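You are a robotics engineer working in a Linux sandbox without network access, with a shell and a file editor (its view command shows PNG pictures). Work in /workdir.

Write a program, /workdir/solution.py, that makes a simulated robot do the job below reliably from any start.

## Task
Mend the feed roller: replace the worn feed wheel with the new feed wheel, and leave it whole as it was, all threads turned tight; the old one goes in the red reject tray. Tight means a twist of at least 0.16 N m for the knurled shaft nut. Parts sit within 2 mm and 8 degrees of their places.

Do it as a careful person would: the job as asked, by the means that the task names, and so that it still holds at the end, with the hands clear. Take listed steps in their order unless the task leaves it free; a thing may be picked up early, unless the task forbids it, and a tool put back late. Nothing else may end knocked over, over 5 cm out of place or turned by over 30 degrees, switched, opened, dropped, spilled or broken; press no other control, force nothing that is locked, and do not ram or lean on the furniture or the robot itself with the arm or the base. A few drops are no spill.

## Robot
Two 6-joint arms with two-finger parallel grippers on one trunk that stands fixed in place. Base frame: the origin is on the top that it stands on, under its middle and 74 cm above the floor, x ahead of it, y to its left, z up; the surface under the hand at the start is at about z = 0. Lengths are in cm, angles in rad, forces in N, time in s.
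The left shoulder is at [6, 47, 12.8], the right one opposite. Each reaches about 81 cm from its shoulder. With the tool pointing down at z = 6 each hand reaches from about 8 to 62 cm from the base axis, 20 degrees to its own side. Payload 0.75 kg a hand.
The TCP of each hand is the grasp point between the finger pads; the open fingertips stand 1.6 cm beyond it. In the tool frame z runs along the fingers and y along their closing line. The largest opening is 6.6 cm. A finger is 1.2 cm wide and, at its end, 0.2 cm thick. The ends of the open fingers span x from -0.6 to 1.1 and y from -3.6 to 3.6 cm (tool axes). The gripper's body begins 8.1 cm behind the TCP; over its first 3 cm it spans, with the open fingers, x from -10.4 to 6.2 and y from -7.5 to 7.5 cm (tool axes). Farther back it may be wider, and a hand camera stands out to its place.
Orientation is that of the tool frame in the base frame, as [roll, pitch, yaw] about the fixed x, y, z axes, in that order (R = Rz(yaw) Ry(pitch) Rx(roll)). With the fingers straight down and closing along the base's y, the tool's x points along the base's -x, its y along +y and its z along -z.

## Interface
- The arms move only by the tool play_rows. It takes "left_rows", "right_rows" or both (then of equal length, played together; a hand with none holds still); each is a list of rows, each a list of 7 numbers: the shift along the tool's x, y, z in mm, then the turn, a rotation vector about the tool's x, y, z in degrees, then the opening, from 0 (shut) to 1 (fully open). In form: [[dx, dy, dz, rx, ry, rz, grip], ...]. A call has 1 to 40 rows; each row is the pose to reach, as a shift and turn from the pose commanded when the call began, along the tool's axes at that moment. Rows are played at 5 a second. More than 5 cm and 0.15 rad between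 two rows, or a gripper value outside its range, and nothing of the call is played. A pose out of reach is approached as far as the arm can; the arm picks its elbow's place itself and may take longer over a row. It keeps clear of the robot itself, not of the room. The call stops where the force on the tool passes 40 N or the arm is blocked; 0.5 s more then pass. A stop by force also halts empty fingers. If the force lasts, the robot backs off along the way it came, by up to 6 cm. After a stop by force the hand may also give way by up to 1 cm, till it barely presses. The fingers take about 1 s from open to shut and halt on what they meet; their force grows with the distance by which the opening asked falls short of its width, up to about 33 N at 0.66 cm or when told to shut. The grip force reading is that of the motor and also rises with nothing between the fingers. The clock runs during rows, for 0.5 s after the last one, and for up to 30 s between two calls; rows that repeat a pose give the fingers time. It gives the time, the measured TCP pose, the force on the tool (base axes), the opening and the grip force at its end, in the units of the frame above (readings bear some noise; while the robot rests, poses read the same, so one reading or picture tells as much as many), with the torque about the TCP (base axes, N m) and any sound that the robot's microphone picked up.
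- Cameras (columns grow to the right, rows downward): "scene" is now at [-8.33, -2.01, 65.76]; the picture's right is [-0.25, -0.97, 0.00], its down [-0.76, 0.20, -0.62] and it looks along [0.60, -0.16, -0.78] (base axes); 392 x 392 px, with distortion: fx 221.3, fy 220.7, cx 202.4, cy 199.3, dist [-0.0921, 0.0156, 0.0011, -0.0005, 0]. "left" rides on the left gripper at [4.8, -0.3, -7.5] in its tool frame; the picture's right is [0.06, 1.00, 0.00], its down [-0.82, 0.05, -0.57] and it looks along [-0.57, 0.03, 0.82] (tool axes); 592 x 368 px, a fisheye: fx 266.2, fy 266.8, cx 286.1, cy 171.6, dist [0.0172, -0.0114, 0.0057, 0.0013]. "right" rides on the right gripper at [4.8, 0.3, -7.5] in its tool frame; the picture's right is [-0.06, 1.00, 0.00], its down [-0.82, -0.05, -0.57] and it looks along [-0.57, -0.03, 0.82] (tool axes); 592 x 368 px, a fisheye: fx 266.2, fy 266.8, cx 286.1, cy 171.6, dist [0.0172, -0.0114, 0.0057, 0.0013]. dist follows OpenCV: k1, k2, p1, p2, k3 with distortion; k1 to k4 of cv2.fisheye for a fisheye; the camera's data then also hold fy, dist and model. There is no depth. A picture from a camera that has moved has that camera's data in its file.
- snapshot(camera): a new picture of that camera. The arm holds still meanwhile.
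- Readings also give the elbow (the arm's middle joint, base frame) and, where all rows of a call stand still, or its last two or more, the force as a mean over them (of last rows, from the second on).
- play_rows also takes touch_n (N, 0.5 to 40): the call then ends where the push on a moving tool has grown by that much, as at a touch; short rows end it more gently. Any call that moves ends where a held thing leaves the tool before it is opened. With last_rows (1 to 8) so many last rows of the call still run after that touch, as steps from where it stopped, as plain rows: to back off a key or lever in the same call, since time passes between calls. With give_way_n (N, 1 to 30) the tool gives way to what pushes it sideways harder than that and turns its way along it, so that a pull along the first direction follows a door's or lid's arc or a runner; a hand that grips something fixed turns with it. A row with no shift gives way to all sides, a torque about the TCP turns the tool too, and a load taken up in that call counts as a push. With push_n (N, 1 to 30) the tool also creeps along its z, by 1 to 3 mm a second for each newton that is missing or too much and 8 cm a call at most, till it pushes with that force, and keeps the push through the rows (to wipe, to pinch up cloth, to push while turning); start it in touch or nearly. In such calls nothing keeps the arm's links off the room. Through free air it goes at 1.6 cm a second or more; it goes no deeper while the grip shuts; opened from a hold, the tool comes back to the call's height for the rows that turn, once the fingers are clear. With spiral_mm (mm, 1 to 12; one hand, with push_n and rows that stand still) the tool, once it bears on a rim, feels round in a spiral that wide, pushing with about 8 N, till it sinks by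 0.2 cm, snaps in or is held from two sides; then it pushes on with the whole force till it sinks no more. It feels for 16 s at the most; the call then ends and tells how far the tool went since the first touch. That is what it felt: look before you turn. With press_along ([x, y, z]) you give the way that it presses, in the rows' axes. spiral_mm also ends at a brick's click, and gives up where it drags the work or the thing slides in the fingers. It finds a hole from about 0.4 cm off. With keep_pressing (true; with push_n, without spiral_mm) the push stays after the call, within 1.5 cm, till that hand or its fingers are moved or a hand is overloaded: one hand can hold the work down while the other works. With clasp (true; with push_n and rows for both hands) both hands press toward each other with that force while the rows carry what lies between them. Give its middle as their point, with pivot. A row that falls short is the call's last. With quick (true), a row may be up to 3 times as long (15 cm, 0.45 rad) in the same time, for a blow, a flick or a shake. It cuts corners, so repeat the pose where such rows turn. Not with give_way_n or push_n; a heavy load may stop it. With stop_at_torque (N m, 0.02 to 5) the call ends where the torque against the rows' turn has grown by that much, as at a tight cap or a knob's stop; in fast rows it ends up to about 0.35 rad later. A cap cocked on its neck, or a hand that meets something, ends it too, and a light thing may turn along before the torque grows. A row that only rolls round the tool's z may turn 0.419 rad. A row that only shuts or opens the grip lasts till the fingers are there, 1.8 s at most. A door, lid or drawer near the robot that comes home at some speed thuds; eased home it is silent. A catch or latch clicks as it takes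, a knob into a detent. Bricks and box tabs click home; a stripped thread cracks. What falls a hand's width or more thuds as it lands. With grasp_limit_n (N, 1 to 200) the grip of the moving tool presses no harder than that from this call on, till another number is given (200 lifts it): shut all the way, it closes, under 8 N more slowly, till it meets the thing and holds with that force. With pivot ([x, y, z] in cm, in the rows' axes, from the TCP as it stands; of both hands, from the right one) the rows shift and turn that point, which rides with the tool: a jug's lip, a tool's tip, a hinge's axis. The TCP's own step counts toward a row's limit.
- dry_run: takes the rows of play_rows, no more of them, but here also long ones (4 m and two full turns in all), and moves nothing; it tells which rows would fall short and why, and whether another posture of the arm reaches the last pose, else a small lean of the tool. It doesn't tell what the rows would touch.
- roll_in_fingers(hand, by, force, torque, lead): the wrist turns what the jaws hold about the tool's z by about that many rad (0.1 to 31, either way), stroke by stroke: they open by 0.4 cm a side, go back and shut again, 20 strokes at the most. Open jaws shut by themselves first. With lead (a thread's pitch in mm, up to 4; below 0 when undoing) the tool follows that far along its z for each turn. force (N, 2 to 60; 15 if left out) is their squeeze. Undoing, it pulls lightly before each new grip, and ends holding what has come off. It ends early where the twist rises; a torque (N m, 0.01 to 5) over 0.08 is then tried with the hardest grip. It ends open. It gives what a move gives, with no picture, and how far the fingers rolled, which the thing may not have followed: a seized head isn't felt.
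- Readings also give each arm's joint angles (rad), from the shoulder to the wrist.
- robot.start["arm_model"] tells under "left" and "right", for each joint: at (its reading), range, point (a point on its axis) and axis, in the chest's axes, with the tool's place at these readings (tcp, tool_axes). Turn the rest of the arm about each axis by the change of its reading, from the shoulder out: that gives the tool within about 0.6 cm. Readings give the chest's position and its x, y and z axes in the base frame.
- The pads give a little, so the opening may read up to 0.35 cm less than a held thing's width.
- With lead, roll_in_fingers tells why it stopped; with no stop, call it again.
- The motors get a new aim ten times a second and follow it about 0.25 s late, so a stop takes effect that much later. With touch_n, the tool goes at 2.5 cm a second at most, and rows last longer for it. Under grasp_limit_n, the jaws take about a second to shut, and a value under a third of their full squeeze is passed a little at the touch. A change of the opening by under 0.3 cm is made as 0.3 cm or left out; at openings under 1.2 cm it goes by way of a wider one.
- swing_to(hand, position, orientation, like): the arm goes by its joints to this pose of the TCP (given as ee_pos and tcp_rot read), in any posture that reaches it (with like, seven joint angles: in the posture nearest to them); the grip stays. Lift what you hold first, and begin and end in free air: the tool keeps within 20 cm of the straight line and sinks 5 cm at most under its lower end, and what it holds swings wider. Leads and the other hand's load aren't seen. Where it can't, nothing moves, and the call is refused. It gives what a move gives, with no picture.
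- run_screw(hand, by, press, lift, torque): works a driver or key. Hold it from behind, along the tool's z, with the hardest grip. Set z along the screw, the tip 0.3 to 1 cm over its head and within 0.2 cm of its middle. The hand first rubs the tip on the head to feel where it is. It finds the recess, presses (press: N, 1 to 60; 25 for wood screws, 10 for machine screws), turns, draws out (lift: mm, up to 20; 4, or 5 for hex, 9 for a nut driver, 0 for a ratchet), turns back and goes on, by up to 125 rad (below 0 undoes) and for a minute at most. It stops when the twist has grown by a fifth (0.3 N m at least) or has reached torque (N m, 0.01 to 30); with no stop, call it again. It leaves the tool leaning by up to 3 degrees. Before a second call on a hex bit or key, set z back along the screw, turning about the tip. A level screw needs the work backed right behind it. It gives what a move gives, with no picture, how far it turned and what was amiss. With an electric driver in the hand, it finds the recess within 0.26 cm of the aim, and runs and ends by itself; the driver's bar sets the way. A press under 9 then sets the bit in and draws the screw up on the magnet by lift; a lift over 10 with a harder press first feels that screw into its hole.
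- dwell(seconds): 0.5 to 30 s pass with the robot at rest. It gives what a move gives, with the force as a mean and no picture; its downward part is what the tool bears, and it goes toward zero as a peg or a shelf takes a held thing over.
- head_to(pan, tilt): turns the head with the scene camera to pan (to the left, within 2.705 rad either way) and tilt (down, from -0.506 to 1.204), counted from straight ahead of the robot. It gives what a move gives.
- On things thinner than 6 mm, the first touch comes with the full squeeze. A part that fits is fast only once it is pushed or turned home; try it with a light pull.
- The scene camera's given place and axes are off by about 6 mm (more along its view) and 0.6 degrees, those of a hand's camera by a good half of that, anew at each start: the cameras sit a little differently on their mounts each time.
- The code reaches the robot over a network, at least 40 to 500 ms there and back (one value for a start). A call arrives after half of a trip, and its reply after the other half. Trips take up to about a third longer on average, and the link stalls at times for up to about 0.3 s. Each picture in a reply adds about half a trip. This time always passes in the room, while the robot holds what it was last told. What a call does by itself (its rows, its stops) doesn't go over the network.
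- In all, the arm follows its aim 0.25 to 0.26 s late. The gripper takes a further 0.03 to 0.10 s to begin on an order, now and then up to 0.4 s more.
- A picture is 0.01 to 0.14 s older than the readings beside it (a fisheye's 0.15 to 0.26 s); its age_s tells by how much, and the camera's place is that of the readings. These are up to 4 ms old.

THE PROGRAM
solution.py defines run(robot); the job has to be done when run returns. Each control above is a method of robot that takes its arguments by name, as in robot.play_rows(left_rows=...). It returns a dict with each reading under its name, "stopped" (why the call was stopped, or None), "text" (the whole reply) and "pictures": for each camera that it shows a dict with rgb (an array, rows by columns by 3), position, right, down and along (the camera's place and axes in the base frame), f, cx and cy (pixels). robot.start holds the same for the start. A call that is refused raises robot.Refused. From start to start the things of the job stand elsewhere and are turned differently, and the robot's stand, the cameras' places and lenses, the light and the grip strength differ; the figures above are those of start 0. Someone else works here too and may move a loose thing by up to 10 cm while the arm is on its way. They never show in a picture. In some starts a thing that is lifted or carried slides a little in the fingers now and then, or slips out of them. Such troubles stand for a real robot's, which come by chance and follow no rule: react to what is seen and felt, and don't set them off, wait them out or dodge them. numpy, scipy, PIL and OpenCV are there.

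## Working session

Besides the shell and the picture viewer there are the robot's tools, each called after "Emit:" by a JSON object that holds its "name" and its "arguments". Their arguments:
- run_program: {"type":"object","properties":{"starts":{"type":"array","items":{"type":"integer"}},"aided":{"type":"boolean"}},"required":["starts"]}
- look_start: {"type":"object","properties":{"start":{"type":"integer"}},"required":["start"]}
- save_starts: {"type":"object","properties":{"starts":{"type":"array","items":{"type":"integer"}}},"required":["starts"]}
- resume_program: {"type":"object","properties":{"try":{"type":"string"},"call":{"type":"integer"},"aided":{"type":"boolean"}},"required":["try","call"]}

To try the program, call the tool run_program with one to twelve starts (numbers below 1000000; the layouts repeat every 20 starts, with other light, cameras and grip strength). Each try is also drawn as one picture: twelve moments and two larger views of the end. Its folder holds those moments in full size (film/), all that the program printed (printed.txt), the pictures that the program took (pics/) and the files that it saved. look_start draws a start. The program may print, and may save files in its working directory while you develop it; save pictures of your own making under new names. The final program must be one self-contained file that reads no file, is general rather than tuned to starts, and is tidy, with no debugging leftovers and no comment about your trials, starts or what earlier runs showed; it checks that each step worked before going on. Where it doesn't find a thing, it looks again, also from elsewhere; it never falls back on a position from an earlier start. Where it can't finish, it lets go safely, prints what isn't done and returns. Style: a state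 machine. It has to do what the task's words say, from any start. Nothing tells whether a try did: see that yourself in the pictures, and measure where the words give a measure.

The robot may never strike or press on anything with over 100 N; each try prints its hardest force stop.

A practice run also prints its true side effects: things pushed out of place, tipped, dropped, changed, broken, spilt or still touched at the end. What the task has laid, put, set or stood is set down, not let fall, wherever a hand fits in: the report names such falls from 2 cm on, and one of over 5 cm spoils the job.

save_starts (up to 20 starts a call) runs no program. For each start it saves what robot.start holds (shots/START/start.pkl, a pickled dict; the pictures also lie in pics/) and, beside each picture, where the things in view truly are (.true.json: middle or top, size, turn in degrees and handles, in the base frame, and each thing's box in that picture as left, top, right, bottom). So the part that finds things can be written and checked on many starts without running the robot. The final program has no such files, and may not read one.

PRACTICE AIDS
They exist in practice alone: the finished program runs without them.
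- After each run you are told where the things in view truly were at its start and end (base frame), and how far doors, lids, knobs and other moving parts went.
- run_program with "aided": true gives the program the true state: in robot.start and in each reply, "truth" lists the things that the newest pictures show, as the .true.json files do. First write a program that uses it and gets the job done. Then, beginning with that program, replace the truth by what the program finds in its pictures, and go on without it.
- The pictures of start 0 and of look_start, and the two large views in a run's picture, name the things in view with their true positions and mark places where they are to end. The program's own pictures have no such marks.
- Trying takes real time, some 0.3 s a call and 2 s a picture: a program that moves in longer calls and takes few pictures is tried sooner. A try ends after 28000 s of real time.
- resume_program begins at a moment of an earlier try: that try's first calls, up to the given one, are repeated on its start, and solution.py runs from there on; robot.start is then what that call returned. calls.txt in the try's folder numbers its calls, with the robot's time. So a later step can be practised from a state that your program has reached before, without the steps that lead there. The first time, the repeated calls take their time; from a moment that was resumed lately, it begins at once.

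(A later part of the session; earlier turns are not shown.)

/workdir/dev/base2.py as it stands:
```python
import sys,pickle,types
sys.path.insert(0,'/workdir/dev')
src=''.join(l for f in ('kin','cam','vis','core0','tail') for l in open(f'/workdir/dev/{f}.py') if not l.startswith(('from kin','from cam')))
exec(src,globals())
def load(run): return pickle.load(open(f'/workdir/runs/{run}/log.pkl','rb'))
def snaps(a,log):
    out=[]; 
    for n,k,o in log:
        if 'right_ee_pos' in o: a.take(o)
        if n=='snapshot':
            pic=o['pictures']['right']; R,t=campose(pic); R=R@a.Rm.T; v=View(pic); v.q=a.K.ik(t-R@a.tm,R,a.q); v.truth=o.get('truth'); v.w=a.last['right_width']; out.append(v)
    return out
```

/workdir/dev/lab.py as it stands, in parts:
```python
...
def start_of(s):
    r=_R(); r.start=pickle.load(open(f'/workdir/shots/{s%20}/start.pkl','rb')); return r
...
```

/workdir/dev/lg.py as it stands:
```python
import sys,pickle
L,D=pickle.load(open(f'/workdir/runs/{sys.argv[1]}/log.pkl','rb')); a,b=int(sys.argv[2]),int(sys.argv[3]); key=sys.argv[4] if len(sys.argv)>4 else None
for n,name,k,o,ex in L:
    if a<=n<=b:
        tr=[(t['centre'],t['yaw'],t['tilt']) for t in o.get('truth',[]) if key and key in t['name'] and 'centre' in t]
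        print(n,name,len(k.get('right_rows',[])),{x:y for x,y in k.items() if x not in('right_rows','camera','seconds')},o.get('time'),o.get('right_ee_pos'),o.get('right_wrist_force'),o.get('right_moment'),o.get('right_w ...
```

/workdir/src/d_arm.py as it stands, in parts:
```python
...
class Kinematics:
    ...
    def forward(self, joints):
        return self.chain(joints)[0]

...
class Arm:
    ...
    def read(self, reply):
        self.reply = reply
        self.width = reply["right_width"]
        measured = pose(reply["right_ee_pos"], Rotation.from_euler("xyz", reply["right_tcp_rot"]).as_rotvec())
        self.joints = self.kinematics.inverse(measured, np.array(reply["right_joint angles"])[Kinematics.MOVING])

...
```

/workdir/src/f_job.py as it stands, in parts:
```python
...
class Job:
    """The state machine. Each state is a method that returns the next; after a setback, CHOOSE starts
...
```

```bash
cd /workdir && awk '$1>=383 && $1<=470' runs/032_start104/dev.txt | cut -c1-170 | grep -v "plan\|sight"| head -50; python3 dev/lg.py 032_start104 313 314 sprocket | cut -c1-200;  python3 dev/lg.py 032_start104 368 372 sprocket | cut -c1-200; python3 dev/lg.py 032_start104 388 394 sprocket | cut -c1-200
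```

```text
383   shut F [-0.8, 1.0, 0.5] Mz 0.06 w 5.38 
384 == TURN_OVER the upturned sprocket t=911.9 real=198
387   hold True [0.17 0.02 1.61] crooked 42.0 part [-14.7   -1.37  21.98] yaw 73.6 tilt 73.4 F [-3.4, -5.0, -3.9] Mz -0.03 w 5.38  err [-0.   -0.07  0.08] yawerr 0.0 ttil
390   end_hold part [-12.36   1.43  14.78] yaw 73.9 tilt 73.1 F [-4.6, -6.0, -3.1] Mz 0.03 w 5.4  err [-0.06 -0.07  0.08] yawerr 0.0 ttilt 107
391   SOUND thud
392 == SEARCH the sprocket t=942.9 real=232
395   fits [] NONE
395   fits [] NONE
404   fits ['upturned sprocket 0.98/120/0.98/L1.00', 'upturned sprocket 0.98/120/0.98/L1.00'] [-16.86  -3.46   0.81] yaw -4.4 tilt 0.1 err [0.04 0.04 0.01] yawerr 0.0 tti
404 == FETCH the upturned sprocket t=963.4 real=250
409   fits ['upturned sprocket 1.00/150/1.00/L1.00', 'sprocket 0.26/41/0.26/L1.00'] [-16.87  -3.46   0.83] yaw -4.3 tilt 0.0 err [0.03 0.04 0.03] yawerr 0.0 ttilt 180
415   shut F [-0.7, 0.7, 0.4] Mz 0.01 w 5.38 
416 == TURN_OVER the upturned sprocket t=990.7 real=268
419   hold True [0.21 0.02 1.68] crooked 42.2 part [-11.25  -1.56   9.64] yaw -124.2 tilt 83.7 F [-0.1, 0.9, 1.3] Mz -0.12 w 5.38  err [0.05 0.04 0.04] yawerr 0.0 ttilt 9
422   end_hold part [-13.21  -2.14   1.65] yaw -124.5 tilt 83.9 F [1.7, 4.5, -3.5] Mz 0.1 w 5.28  err [ 0.09 -0.04 -0.45] yawerr 0.0 ttilt 30
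424 == SEARCH the sprocket t=1019.2 real=297
428   fits ['sprocket 0.93/112/0.93/L1.00', 'sprocket 0.93/112/0.93/L1.00'] [-13.63  -2.24   0.88] yaw 10.7 tilt 0.1 err [-0.03 -0.04  0.08] yawerr -77.3 ttilt 0
428 == FETCH the sprocket t=1027.8 real=304
432   fits ['sprocket 0.93/125/0.93/L1.00', 'upturned sprocket 0.26/35/0.26/L0.96'] [-13.62  -2.19   0.88] yaw 10.7 tilt 0.1 err [-0.02  0.01  0.08] yawerr -77.3 ttilt 0
434   shut F [-2.0, -2.1, 6.9] Mz -0.02 w 2.9 
435 == PUT_ON the sprocket t=1046.3 real=317
439   hold True [0.21 0.01 1.52] crooked 0.2 part [ 0.1  -0.18 20.75] yaw -103.0 tilt 0.1 F [3.4, 5.1, 0.0] Mz -0.04 w 2.9  err [0.   0.02 0.05] yawerr 0.0 ttilt 0
441   step 18.4 True part [ 0.07  0.04 18.86] yaw -180.0 tilt 0.1 F [5.0, 4.7, 0.4] Mz -0.03 w 2.9  err [-0.03  0.04  0.06] yawerr 0.0 ttilt 0
442   step 17.45 True part [ 0.01  0.05 17.65] yaw -180.0 tilt 0.1 F [5.5, 4.5, 1.0] Mz 0.02 w 2.9  err [0.01 0.05 0.05] yawerr 0.0 ttilt 0
443   end_hold part [ 0.04  0.04 16.79] yaw -180.0 tilt 0.1 F [4.6, 4.6, 3.3] Mz -0.02 w 2.9  err [ 0.04  0.04 -0.01] yawerr 0.0 ttilt 0
449   fits ['sprocket 0.60/49/0.60/L1.00', 'sprocket 0.07/5/0.07/L0.13'] [ 0.02 -0.03 16.84] yaw 0.0 tilt 0.5 err [ 0.02 -0.03  0.04] yawerr 0.0 ttilt 0
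449 == FETCH the nut t=1074.1 real=345
453   fits ['nut 0.62/28/0.62/L1.00'] [-11.2    6.19   0.65] yaw -126.9 tilt 0.0 err [ 0.   -0.01 -0.05] yawerr 0.0 ttilt 0
455   shut F [0.7, 1.5, 8.7] Mz 0.04 w 2.9 
456 == SCREW_ON the nut t=1090.1 real=356
460   hold True [0.17 0.02 1.19] crooked 0.6 part [ 0.07 -0.08 20.63] yaw 1.1 tilt 0.4 F [4.8, 4.3, 2.0] Mz 0.0 w 2.9  err [-0.03 -0.08 -0.07] yawerr 0.0 ttilt 0
470   pull False part [ 0.05  0.03 18.87] yaw 75.1 tilt 0.4 F [1.0, 3.0, 7.7] Mz -0.03 w 2.9  err [ 0.05  0.03 -0.03] yawerr 0.0 ttilt 0
470   end_hold part [ 0.05  0.03 18.87] yaw 75.1 tilt 0.4 F [1.0, 3.0, 7.7] Mz -0.03 w 2.9  err [ 0.05  0.03 -0.03] yawerr 0.0 ttilt 0
470 == RUN_DOWN the nut t=1122.5 real=388
313 play_rows 33 {'touch_n': 20.0} 716.3 [49.85, -49.29, 22.87] [0.1, -0.7, 1.4] [0.05, -0.08, -0.03] 6.58 0.1   [([50.5, -49.7, 0.8], -173.0, 180)]
314 play_rows 2 {'grasp_limit_n': 200.0} 718.2 [49.79, -49.3, 22.46] [-1.4, 0.7, 0.3] [0.0, 0.01, -0.01] 0.0 25.0   [([50.5, -49.7, 0.8], -173.0, 180)]
368 play_rows 20 {} 864.5 [29.06, -15.47, 4.09] [0.0, 0.9, 2.2] [-0.06, -0.06, -0.1] 5.26 32.9   [([30.3, -15.7, 2.6], 98.0, 96)]
369 play_rows 2 {'grasp_limit_n': 12.0} 865.7 [29.06, -15.47, 4.09] [-0.3, -1.0, 5.0] [-0.03, 0.0, 0.02] 5.28 13.8   [([30.3, -15.7, 2.6], 98.0, 96)]
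370 play_rows 19 {} 870.4 [25.45, -16.17, 3.97] [3.7, 4.2, 5.0] [-0.01, -0.11, 0.11] 5.28 12.6   [([26.8, -16.4, 2.7], 107.0, 87)]
371 play_rows 2 {'grasp_limit_n': 200.0} 871.7 [25.21, -16.36, 3.76] [1.2, 1.7, 0.2] [-0.01, -0.06, -0.02] 6.58 0.2   [([31.1, -15.5, 0.8], 61.0, 180)]
372 play_rows 4 {} 873.3 [25.07, -16.56, 9.21] [0.3, -1.3, -2.9] [0.11, 0.06, 0.12] 6.58 0.0   [([31.1, -15.5, 0.8], 61.0, 180)]
388 play_rows 20 {} 934.2 [25.16, -15.23, 16.12] [1.3, 1.9, 0.4] [-0.1, 0.02, -0.03] 5.38 32.5   [([24.6, -16.2, 14.9], 139.0, 107)]
389 play_rows 2 {'grasp_limit_n': 12.0} 935.4 [25.23, -15.29, 16.04] [0.6, 1.1, 0.7] [-0.11, 0.02, -0.01] 5.4 14.1   [([24.6, -16.2, 14.8], 139.0, 107)]
390 play_rows 19 {} 940.0 [27.81, -12.09, 15.95] [-4.6, -6.0, -3.1] [0.11, -0.11, 0.03] 5.4 13.8   [([27.3, -13.0, 14.7], 139.0, 107)]
391 play_rows 2 {'grasp_limit_n': 200.0} 941.4 [27.83, -12.07, 15.96] [-1.9, -1.9, -0.7] [0.01, 0.01, 0.0] 6.6 0.0  {'heard': 'thud'} [([22.7, -18.0, 0.8], 139.0, 180)]
392 play_rows 4 {} 942.9 [27.37, -12.8, 21.4] [-0.4, -1.2, -2.7] [0.16, -0.04, 0.02] 6.6 0.0   [([22.7, -18.0, 0.8], 139.0, 180)]
393 play_rows 35 {} 945.0 [27.28, -12.85, 21.7] [1.5, 1.1, -2.1] [0.12, -0.08, 0.01] 6.6 0.1   [([22.7, -18.0, 0.8], 139.0, 180)]
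394 dwell 0 {} 946.2 [27.26, -12.88, 21.77] [1.2, 1.7, -0.3] [0.0, -0.01, -0.03] 6.6 0.0   [([22.7, -18.0, 0.8], 139.0, 180)]
```

```bash
cd /workdir && cat > /tmp/a5.py <<'E'
exec(open('/workdir/dev/lab.py').read())
L,D=pickle.load(open('/workdir/runs/032_start104/log.pkl','rb'))
job=Job(start_of(104)); k=job.kinematics
for n,name,kk,o,ex in L:
    if 'right_ee_pos' in o and name!='dwell' and (306<=n<=315 or 383<=n<=389):
        print(n,name,len(kk.get('right_rows',[])),o['time'],o['right_ee_pos'],np.array(o['right_joint angles'])[[0,1,3,4,5,6]],'goal',ex['goal'].round(2),k.forward(ex['goal'])[:3,3].round(1),o['stopped'],[x for x in o if not x.startswith(('left','right','chest','head','time','text','truth','pictures','stopped'))])
E
python3 /tmp/a5.py; sed -n '309,313p;385p' runs/032_start104/calls.txt
```

```text
306 play_rows 38 702.9 [49.98, -50.04, 8.86] [-0.124  0.161  1.895  0.182  0.742  2.553] goal [-0.13  0.16  1.9   0.19  0.73  2.54] [ 50.  -50.    8.7] None []
309 play_rows 40 712.1 [49.93, -49.4, 23.21] [-0.18   0.616  0.721  0.346  2.19   0.677] goal [ 0.22  2.01 -1.66 -0.78  2.17 -2.87] [ 49.6 -49.    8.1] None []
310 play_rows 21 713.1 [49.83, -49.43, 23.18] [-0.178  0.618  0.721  0.337  2.197  0.658] goal [ 0.22  2.01 -1.66 -0.78  2.17 -2.87] [ 49.6 -49.    8.1] None []
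313 play_rows 33 716.3 [49.85, -49.29, 22.87] [-0.166  0.621  0.719  0.311  2.197  0.595] goal [ 0.22  0.32  2.1  -1.21  0.64 -1.25] [ 49.6 -48.5   2. ] None []
314 play_rows 2 718.2 [49.79, -49.3, 22.46] [-0.166  0.623  0.735  0.307  2.192  0.595] goal [-0.17  0.62  0.72  0.31  2.2   0.6 ] [ 49.8 -49.3  22.9] None []
315 play_rows 2 720.7 [49.83, -49.32, 22.41] [-0.166  0.623  0.737  0.307  2.189  0.595] goal [-0.17  0.62  0.72  0.31  2.2   0.6 ] [ 49.8 -49.3  22.9] None []
383 play_rows 2 910.5 [29.99, -14.52, 2.11] [ 1.265  0.456  1.85  -0.798  1.155  2.152] goal [ 1.26  0.45  1.85 -0.8   1.15  2.15] [ 30.  -14.6   2.1] None []
384 play_rows 3 911.9 [29.9, -14.56, 4.89] [ 1.264  0.393  1.838 -0.771  1.204  2.091] goal [ 1.26  0.39  1.83 -0.78  1.21  2.09] [ 30.  -14.6   5.2] None []
385 play_rows 34 927.0 [25.47, -14.9, 23.12] [0.99  0.422 1.063 0.084 2.185 0.089] goal [ 1.04  0.59  1.27 -0.01  2.   -0.09] [ 24.9 -14.9  10.8] None []
388 play_rows 20 934.2 [25.16, -15.23, 16.12] [0.995 0.408 1.314 0.066 1.941 0.066] goal [ 1.04  0.63  1.47 -0.01  1.77 -0.09] [ 23.9 -16.7   3.6] None []
389 play_rows 2 935.4 [25.23, -15.29, 16.04] [0.991 0.408 1.318 0.068 1.939 0.063] goal [ 1.04  0.63  1.47 -0.01  1.77 -0.09] [ 23.9 -16.7   3.6] None []
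309 712.1 s play_rows
310 713.1 s play_rows
311 714.3 s dwell
312 714.6 s snapshot
313 716.3 s play_rows
385 927.0 s play_rows
```

```bash
cd /workdir && wc -l src/* && cat src/a_head.py src/d_arm.py
```

```text
   76 src/a_head.py
  246 src/b_vision.py
  279 src/c_things.py
  345 src/d_arm.py
  244 src/e_scene.py
  546 src/f_job.py
 1736 total
"""Mends the feed roller: takes the stack off its shaft down to the worn wheel, lays that wheel in
the reject tray, and builds the stack up again with the new wheel. Lengths are in cm, angles in rad.
"""
import contextlib
import copy
import math
from collections import Counter
from dataclasses import dataclass, replace
from enum import Enum, auto

import cv2
import numpy as np
from scipy import ndimage
from scipy.optimize import least_squares
from scipy.spatial.transform import Rotation

# ---------------------------------------------------------------- poses, as 4 x 4 matrices

UP = np.array([0.0, 0.0, 1.0])
inv = np.linalg.inv
norm = np.linalg.norm
rad = math.radians


def unit(v):
    return v / np.maximum(norm(v, axis=-1, keepdims=True), 1e-12)


def wrap(angle, period=2 * math.pi):
    return (angle + period / 2) % period - period / 2


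def pose(shift=(0, 0, 0), turn=(0, 0, 0)):
    """The pose with this origin and rotation vector."""
    result = np.eye(4)
    result[:3, :3] = cv2.Rodrigues(np.array(turn, float))[0]
    result[:3, 3] = shift
    return result


def upright(x, y, z, yaw=0.0):
    return pose((x, y, z), (0, 0, yaw))


def shifted(frame, by):
    return pose(by) @ frame


def moved(frame, step):
    """The frame after a shift and a turn (six numbers) along its own axes."""
    return frame @ pose(step[:3], step[3:])


def step_between(first, second):
    """The step by which moved() takes the first frame to the second."""
    change = inv(first) @ second
    return np.r_[change[:3, 3], Rotation.from_matrix(change[:3, :3]).as_rotvec()]


def apply(frame, points):
    return np.asarray(points) @ frame[:3, :3].T + frame[:3, 3]


def yaw_of(frame):
    return math.atan2(frame[1, 0] - frame[0, 1], frame[0, 0] + frame[1, 1])


def tilt_of(frame):
    return math.acos(np.clip(frame[2, 2], -1, 1))


def apart(first, second):
    """The distance between two poses as seen from above."""
    return norm(first[:2, 3] - second[:2, 3])


# ---------------------------------------------------------------- the arm and its hand

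DOWN = np.diag([-1.0, 1.0, -1.0, 1.0])
TIP = 1.6               # the fingertips' end along the tool's z
PAD = 0.2               # where the pads hold a part best, along the tool's x
FULL_OPENING = 6.6
CRUISE = 23.5           # the TCP's height at which a held part passes over the shaft
HIGH = 32.0             # and that at which it passes over everything
MOUNT = pose((4.785, 0.31, -7.42), (-0.4695, -0.4975, 1.5755))

# A finger's straight edges as its camera sees them, from the pad's plane: two ends and the outer side.
FINGER_EDGES = np.array([[(-0.13, 0, TIP), (-1.5, 0.38, -2), (0, -1, 0)],
                         [(-0.13, 0, TIP), (0.82, 0, TIP), (0, -1, 0)],
                         [(0.82, 0.27, TIP), (1.35, 1.36, -1), (1, 0, 1)]])


def hand_pose(point, yaw, lean=0.0):
    """The tool's pose with the TCP at a point, the camera behind it and the fingers leaning ahead."""
    return upright(*point, yaw) @ pose(turn=(0, -lean, 0)) @ DOWN


def grasp_pose(kind, place, yaw, lean=0.0):
    """The tool's pose with the pads on either side of a part, and the fingertips clear of what it stands on."""
    spare = kind.height_at(tilt_of(place)) - kind.tips - 0.6 * abs(math.sin(lean))
    return hand_pose(place[:3, 3], yaw, lean) @ pose((-PAD, 0, min(spare, 0.8) / math.cos(lean) - TIP))


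def finger_edges(width):
    points, tangents, sides = [], [], []
    for mirror in np.array([(1, 1, 1), (1, -1, 1)]):
        for (first, last, side), shares in zip(FINGER_EDGES, ((0.08, 1, 12), (0.2, 0.8, 5), (0.08, 1, 10))):
            for share in np.linspace(*shares):
                points.append((first + share * (last - first) + (0, width / 2, 0)) * mirror)
                tangents.append((last - first) * mirror)
                sides.append(side * mirror)
    points = np.array(points)

    def edges(eye):
        normals = unit(np.cross(tangents, points - eye))
        return points, normals * np.sign((normals * sides).sum(1))[:, None], np.full(len(points), "dark")
    return edges


def hide_fingers(picture, mount, width):
    inner, outer = FINGER_EDGES[0], FINGER_EDGES[2]
    line = np.vstack([inner[0] + np.linspace(2.4, 0, 12)[:, None] * (inner[1] - inner[0]),
                      outer[0] + np.linspace(0, 1.6, 8)[:, None] * (outer[1] - outer[0]),
                      [(2.6, 3.5, -3.6), (2.6, 6.5, -3.6), (-3, 9, -7)]]) + (0, width / 2, 0)
    mask = np.zeros(picture.hidden.shape, np.uint8)
    for mirror in (1, -1):
        cv2.fillPoly(mask, [np.int32(picture.project(apply(inv(mount), line * (1, mirror, 1))))], 1)
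    picture.hidden = np.float32(cv2.dilate(mask, np.ones((7, 7))))


def hand_points(width):
    """Points over the undersides of the fingers, the camera and the gripper's body, in the tool's frame."""
    def sheet(x0, x1, y0, y1, z):
        x, y = np.meshgrid(np.linspace(x0, x1, int(x1 - x0) + 2), np.linspace(y0, y1, int(y1 - y0) + 2))
        points = np.stack([x.ravel(), y.ravel(), np.full(x.size, z)], 1)
        return np.vstack([points, points * (1, -1, 1)])
    half = width / 2
    return np.vstack([sheet(-0.6, 1.1, half, half + 0.5, TIP), sheet(-1, 1.3, half, half + 1.2, 0.2),
                      sheet(-1.8, 2, half, half + 2.5, -1.5), sheet(-2.8, 2.8, half, half + 4.2, -3.8),
                      sheet(3.5, 7, 0, 2.5, -6), sheet(-10.4, 6.2, 0, 7.5, -8.1), sheet(-4, 6.2, 0, 4, -15)])


class Kinematics:
    """The right arm's six moving joints."""
    MOVING = [0, 1, 3, 4, 5, 6]

    def __init__(self, start):
        model = start["arm_model"]["right"]
        chest = pose(start["chest position"], Rotation.from_matrix(np.transpose(start["chest axes"])).as_rotvec())
        self.home = np.array(model["at"])[self.MOVING]
        self.limits = np.array(model["range"])[self.MOVING]
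        self.limits[3], self.limits[4, 0] = (-1.3, 1.3), 0.35     # a wrist that is nearly straight may flip
        self.points = apply(chest, model["point"])[self.MOVING]
        self.axes = unit(np.array(model["axis"]) @ chest[:3, :3].T)[self.MOVING]
        self.tool = chest @ pose(model["tcp"], Rotation.from_matrix(np.transpose(model["tool_axes"])).as_rotvec())
        self.shoulder = self.points[1]
        self.span = norm(self.points[2] - self.points[1]) + norm(self.points[4] - self.points[2])
        self.wrist = apply(inv(self.tool), self.points[4])

    def chain(self, joints):
        """The tool's pose, and each joint's place and axis."""
        frame, points, axes = np.eye(4), [], []
        for point, axis, angle in zip(self.points, self.axes, joints - self.home):
            points.append(apply(frame, point))
            axes.append(frame[:3, :3] @ axis)
            turn = pose(turn=axis * angle)
            turn[:3, 3] = point - turn[:3, :3] @ point
            frame = frame @ turn
        return frame @ self.tool, np.array(points), np.array(axes)

    def forward(self, joints):
        return self.chain(joints)[0]

    def inverse(self, target, joints):
        joints = np.array(joints, float)
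        for _ in range(25):
            tool, points, axes = self.chain(joints)
            error = (step_between(tool, target).reshape(2, 3) @ tool[:3, :3].T).ravel()
            change = np.linalg.solve(np.vstack([np.cross(axes, tool[:3, 3] - points).T, axes.T]), error)
            joints += change * min(1.0, 0.4 / max(abs(change).max(), 1e-9))
            if abs(change).max() < 1e-5:
                break
        return joints

    def bearing(self, point):
        """The direction from the shoulder to a point."""
        return math.atan2(point[1] - self.shoulder[1], point[0] - self.shoulder[0])

    def heading(self, tool):
        """The tool's yaw, counted within the half turns either side of the arm that the wrist allows."""
        ahead = self.bearing(apply(tool, self.wrist))
        return ahead + wrap(yaw_of(tool @ DOWN) - ahead)

    def reach(self, tool):
        """The joint angles for a pose, or None where it is not well within reach."""
        if norm(apply(tool, self.wrist) - self.shoulder) > self.span - 0.9:
            return None
        ahead = self.bearing(apply(tool, self.wrist))
        joints = self.inverse(tool, [ahead, 0, 1.3, 0, 1.8, ahead - self.heading(tool)])
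        within = (joints > self.limits[:, 0] + 0.07) & (joints < self.limits[:, 1] - 0.07)
        return joints if within.all() and np.allclose(self.forward(joints), tool, atol=0.01) else None

    def above(self, tool, by):
        """A pose that much higher than another, drawn toward the shoulder as far as reach demands."""
        raised, inward = shifted(tool, by * UP), unit((self.shoulder - tool[:3, 3]) * (1, 1, 0))
        drawn = (shifted(raised, distance * inward) for distance in range(25))
        return next((other for other in drawn if self.reach(other) is not None), raised)

    def overhead(self, tool):
        return self.above(tool, max(0.0, CRUISE - tool[2, 3]))

    def sweep(self, tool, width):
        """Points under the hand and the forearm at a pose and on the way down to it; None if it is out of reach."""
        joints = self.reach(tool)
        if joints is None:
            return None
        way, hand = (self.overhead(tool) - tool)[:3, 3], apply(tool, hand_points(width))
        elbow, wrist = self.chain(joints)[1][[2, 4]]
        side = unit(np.cross(elbow - wrist, UP))
        forearm = [wrist + share * (elbow - wrist) + across * side - 3.2 * UP
                   for share in np.linspace(0, 0.6, 16) for across in np.linspace(-3, 3, 7)]
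        return np.vstack([forearm] + [hand + share * way for share in np.linspace(0, 1, 4 if way[:2].any() else 1)])


class Arm:
    """Moves the right hand to true poses: it makes up for the joints' zero errors, sag and friction."""

    def __init__(self, robot):
        self.robot = robot
        self.kinematics = Kinematics(robot.start)
        self.zeros = np.zeros(6)
        self.mount = MOUNT
        self.bench_colour = None
        self.read(robot.start)
        self.opening = min(1.0, self.width / FULL_OPENING)
        self.rebase()

    def read(self, reply):
        self.reply = reply
        self.width = reply["right_width"]
        measured = pose(reply["right_ee_pos"], Rotation.from_euler("xyz", reply["right_tcp_rot"]).as_rotvec())
        self.joints = self.kinematics.inverse(measured, np.array(reply["right_joint angles"])[Kinematics.MOVING])

    def lead(self, joints, ways):
        """How far a command has to lead the joints to move them these ways (-1 to 1; 0 holds them)."""
        lever = norm((self.kinematics.chain(joints)[1][4] - self.kinematics.shoulder)[:2])
        sag = np.array([0, 4 - 0.57 * lever, -7, 0, 0, 0])
        friction = np.array([3.2, 7.6 + 0.28 * lever, 6.4, 3, 3.4, 3.3])
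        return 1e-3 * (sag + ways * friction)

    def rebase(self):
        """Starts afresh from the measured joints. After a stop the robot commands a pose near them."""
        self.goal, self.ways, self.anchored = self.joints, np.zeros(6), False
        self.command = self.joints + 0.6 * self.lead(self.joints, self.ways)

    def anchor(self):
        """Makes the commanded pose known again, by a swing to where the hand is. It needs free air."""
        if self.anchored:
            return
        command, like = self.goal + self.lead(self.goal, self.ways), np.zeros(7)
        tool, like[Kinematics.MOVING] = self.kinematics.forward(command), command
        try:
            self.anchored = self.call("swing_to", hand="right", position=tool[:3, 3].tolist(), like=like.tolist(),
                                      orientation=Rotation.from_matrix(tool[:3, :3]).as_euler("xyz").tolist())
        except self.robot.Refused:
            return
        self.command = command if self.anchored else self.command

    def call(self, name, **arguments):
        """Returns whether the call ran to its end."""
        self.read(getattr(self.robot, name)(**arguments))
        if self.reply["stopped"]:
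            self.rebase()
        return not self.reply["stopped"]

    def tool_at(self, joints):
        return self.kinematics.forward(joints + self.zeros)

    def joints_for(self, tool, near):
        return self.kinematics.inverse(tool, near + self.zeros) - self.zeros

    @property
    def tool(self):
        return self.tool_at(self.joints)

    @property
    def aim(self):
        return self.tool_at(self.goal)

    def twist(self):
        """The torque with which the hand is turning something clockwise, from two readings."""
        first = self.reply["right_moment"][2]
        self.call("dwell", seconds=0.5)
        return (first + self.reply["right_moment"][2]) / 2

    def play(self, commands, width=None, **options):
        """Plays rows of joint angles."""
        self.opening = self.opening if width is None else min(1.0, width / FULL_OPENING)
        for first in range(0, len(commands), 40):
            origin, batch = self.kinematics.forward(self.command), commands[first:first + 40]
            steps = [step_between(origin, self.kinematics.forward(joints)) for joints in batch]
            rows = [np.r_[10 * step[:3], np.degrees(step[3:]), self.opening].tolist() for step in steps]
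            self.command = batch[-1].copy()
            if not self.call("play_rows", right_rows=rows, **options):
                return False
        return True

    def between(self, first, last, stride, turn=0.11):
        """Poses along the straight way between two, turning the way round that the wrist can."""
        yaws = [self.kinematics.heading(end) for end in (first, last)]
        leans = [Rotation.from_matrix((upright(0, 0, 0, -yaw) @ end @ DOWN)[:3, :3]).as_rotvec()
                 for yaw, end in zip(yaws, (first, last))]
        ends = np.array([np.r_[end[:3, 3], yaw, lean] for end, yaw, lean in zip((first, last), yaws, leans)])
        change = ends[1] - ends[0]
        count = math.ceil(max(norm(change[:3]) / stride, norm(change[3:]) / turn, 1))
        return [upright(*at[:4]) @ pose(turn=at[4:]) @ DOWN for at in np.linspace(*ends, count + 1)[1:]]

    def move(self, *poses, stride=2.5, turn=0.11, **options):
        """Goes through poses, `stride` a row. Each joint's command leads it by what its friction takes."""
        commands, reached = [self.command], self.joints
        for target in poses:
            for tool in self.between(self.aim, target, stride, turn):
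                self.goal = self.joints_for(tool, self.goal)
                self.ways, reached = np.clip(self.ways + (self.goal - reached) / 0.0012, -1, 1), self.goal
                command = self.goal + self.lead(self.goal, self.ways)
                step = step_between(self.kinematics.forward(commands[-1]), self.kinematics.forward(command))
                pieces = math.ceil(max(norm(step[:3]) / 4.5, norm(step[3:]) / 0.135, 1))
                commands += list(np.linspace(commands[-1], command, pieces + 1)[1:])
        done = self.play(commands[1:], **options)
        if abs(self.goal - self.joints).max() > 0.5:
            self.rebase()
        return done

    def settle(self, tolerance=0.1, tries=5):
        """Brings the free hand onto its goal: it nudges the joints that are astray and holds the others."""
        for _ in range(tries):
            error = step_between(self.tool, self.aim)
            if norm(error[:2]) < tolerance and abs(error[2]) < 1.5 * tolerance and norm(error[3:]) < 0.012:
                return
            short = self.goal - self.joints
            astray = abs(short) > tolerance * np.array([0.012, 0.025, 0.025, 0.025, 0.025, 0.05])
            self.ways = np.sign(short) * astray
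            aim = np.where(astray, self.goal, self.joints)
            if not self.play([aim + self.lead(aim, share * self.ways) for share in (0.7, 1.0)]):
                return

    def grip(self, width, force=200.0):
        self.opening = min(1.0, width / FULL_OPENING)
        return self.call("play_rows", right_rows=[[0, 0, 0, 0, 0, 0, self.opening]] * 2, grasp_limit_n=force)

    def roll(self, angle, rate=0.35, **options):
        """Turns the last joint alone, clockwise as seen from above for a positive angle."""
        count = math.ceil(abs(angle) / rate)
        turn = np.array([0, 0, 0, 0, 0, angle])
        self.goal = self.goal + turn
        return self.play([self.command + turn * (i + 1) / count for i in range(count)], **options)

    def rest(self):
        for _ in range(6):
            before = self.joints
            self.call("dwell", seconds=0.5)
            if abs(self.joints - before).max() < 0.003:
                return

    def picture_from(self, shot):
        picture = Picture(shot, self.bench_colour)
        axes = Rotation.from_matrix(np.transpose([shot["right"], shot["down"], shot["along"]]))
        picture.joints = self.kinematics.inverse(pose(shot["position"], axes.as_rotvec()) @ inv(MOUNT), self.joints)
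        picture.width = self.width
        self.bench_colour = picture.bench
        return self.placed(picture)

    def placed(self, picture):
        """Gives a picture the poses of tool and camera, as they are known by now."""
        picture.tool = self.tool_at(picture.joints)
        picture.camera = picture.tool @ self.mount
        hide_fingers(picture, self.mount, picture.width)
        return picture

    def look(self):
        self.rest()
        return self.picture_from(self.robot.snapshot(camera="right")["pictures"]["right"])


class Calibration:
    """Finds the joints' zero errors, the camera's mount and the roller's place from sightings of
    the roller and of the fingers."""
    SPREAD = np.array([0.01, 0.015, 0.015, 0.04, 0.04, 0.04, 0.3, 0.3, 0.4, 0.006, 0.006, 0.006, 3, 3, 0.3])

    def __init__(self, arm):
        self.arm = arm
        self.values = np.zeros(15)
        self.origin = np.eye(4)
        self.sightings = []

    def roller_at(self, values):
        return self.origin @ upright(values[12], values[13], 0, values[14])

    @property
    def roller(self):
        return self.roller_at(self.values)

    def add(self, fit, joints=None):
        """Takes in a fit of the roller seen at these joint angles, or without them one of the fingers."""
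        floor = (0.03, 0.03, 0.03, 0.0012, 0.0012, 0.001) if joints is not None else (0.06,) * 3 + (0.004,) * 3
        covariance = inv(fit.information + 1e-3 * np.eye(6)) + np.diag(np.square(floor))
        self.sightings.append((joints, fit.pose, np.linalg.cholesky(inv(covariance)).T))
        self.values = least_squares(self.misfit, self.values, x_scale=self.SPREAD).x
        self.arm.zeros, self.arm.mount = self.values[:6], moved(MOUNT, self.values[6:12])

    def misfit(self, values):
        to_camera, errors = inv(moved(MOUNT, values[6:12])), [values / self.SPREAD]
        for joints, seen, weight in self.sightings:
            thing = np.eye(4)
            if joints is not None:
                thing = inv(self.arm.kinematics.forward(joints + values[:6])) @ self.roller_at(values)
            error = weight @ step_between(seen, to_camera @ thing)
            errors.append(error / (1 + error @ error / 20) ** 0.25)
        return np.concatenate(errors)
```

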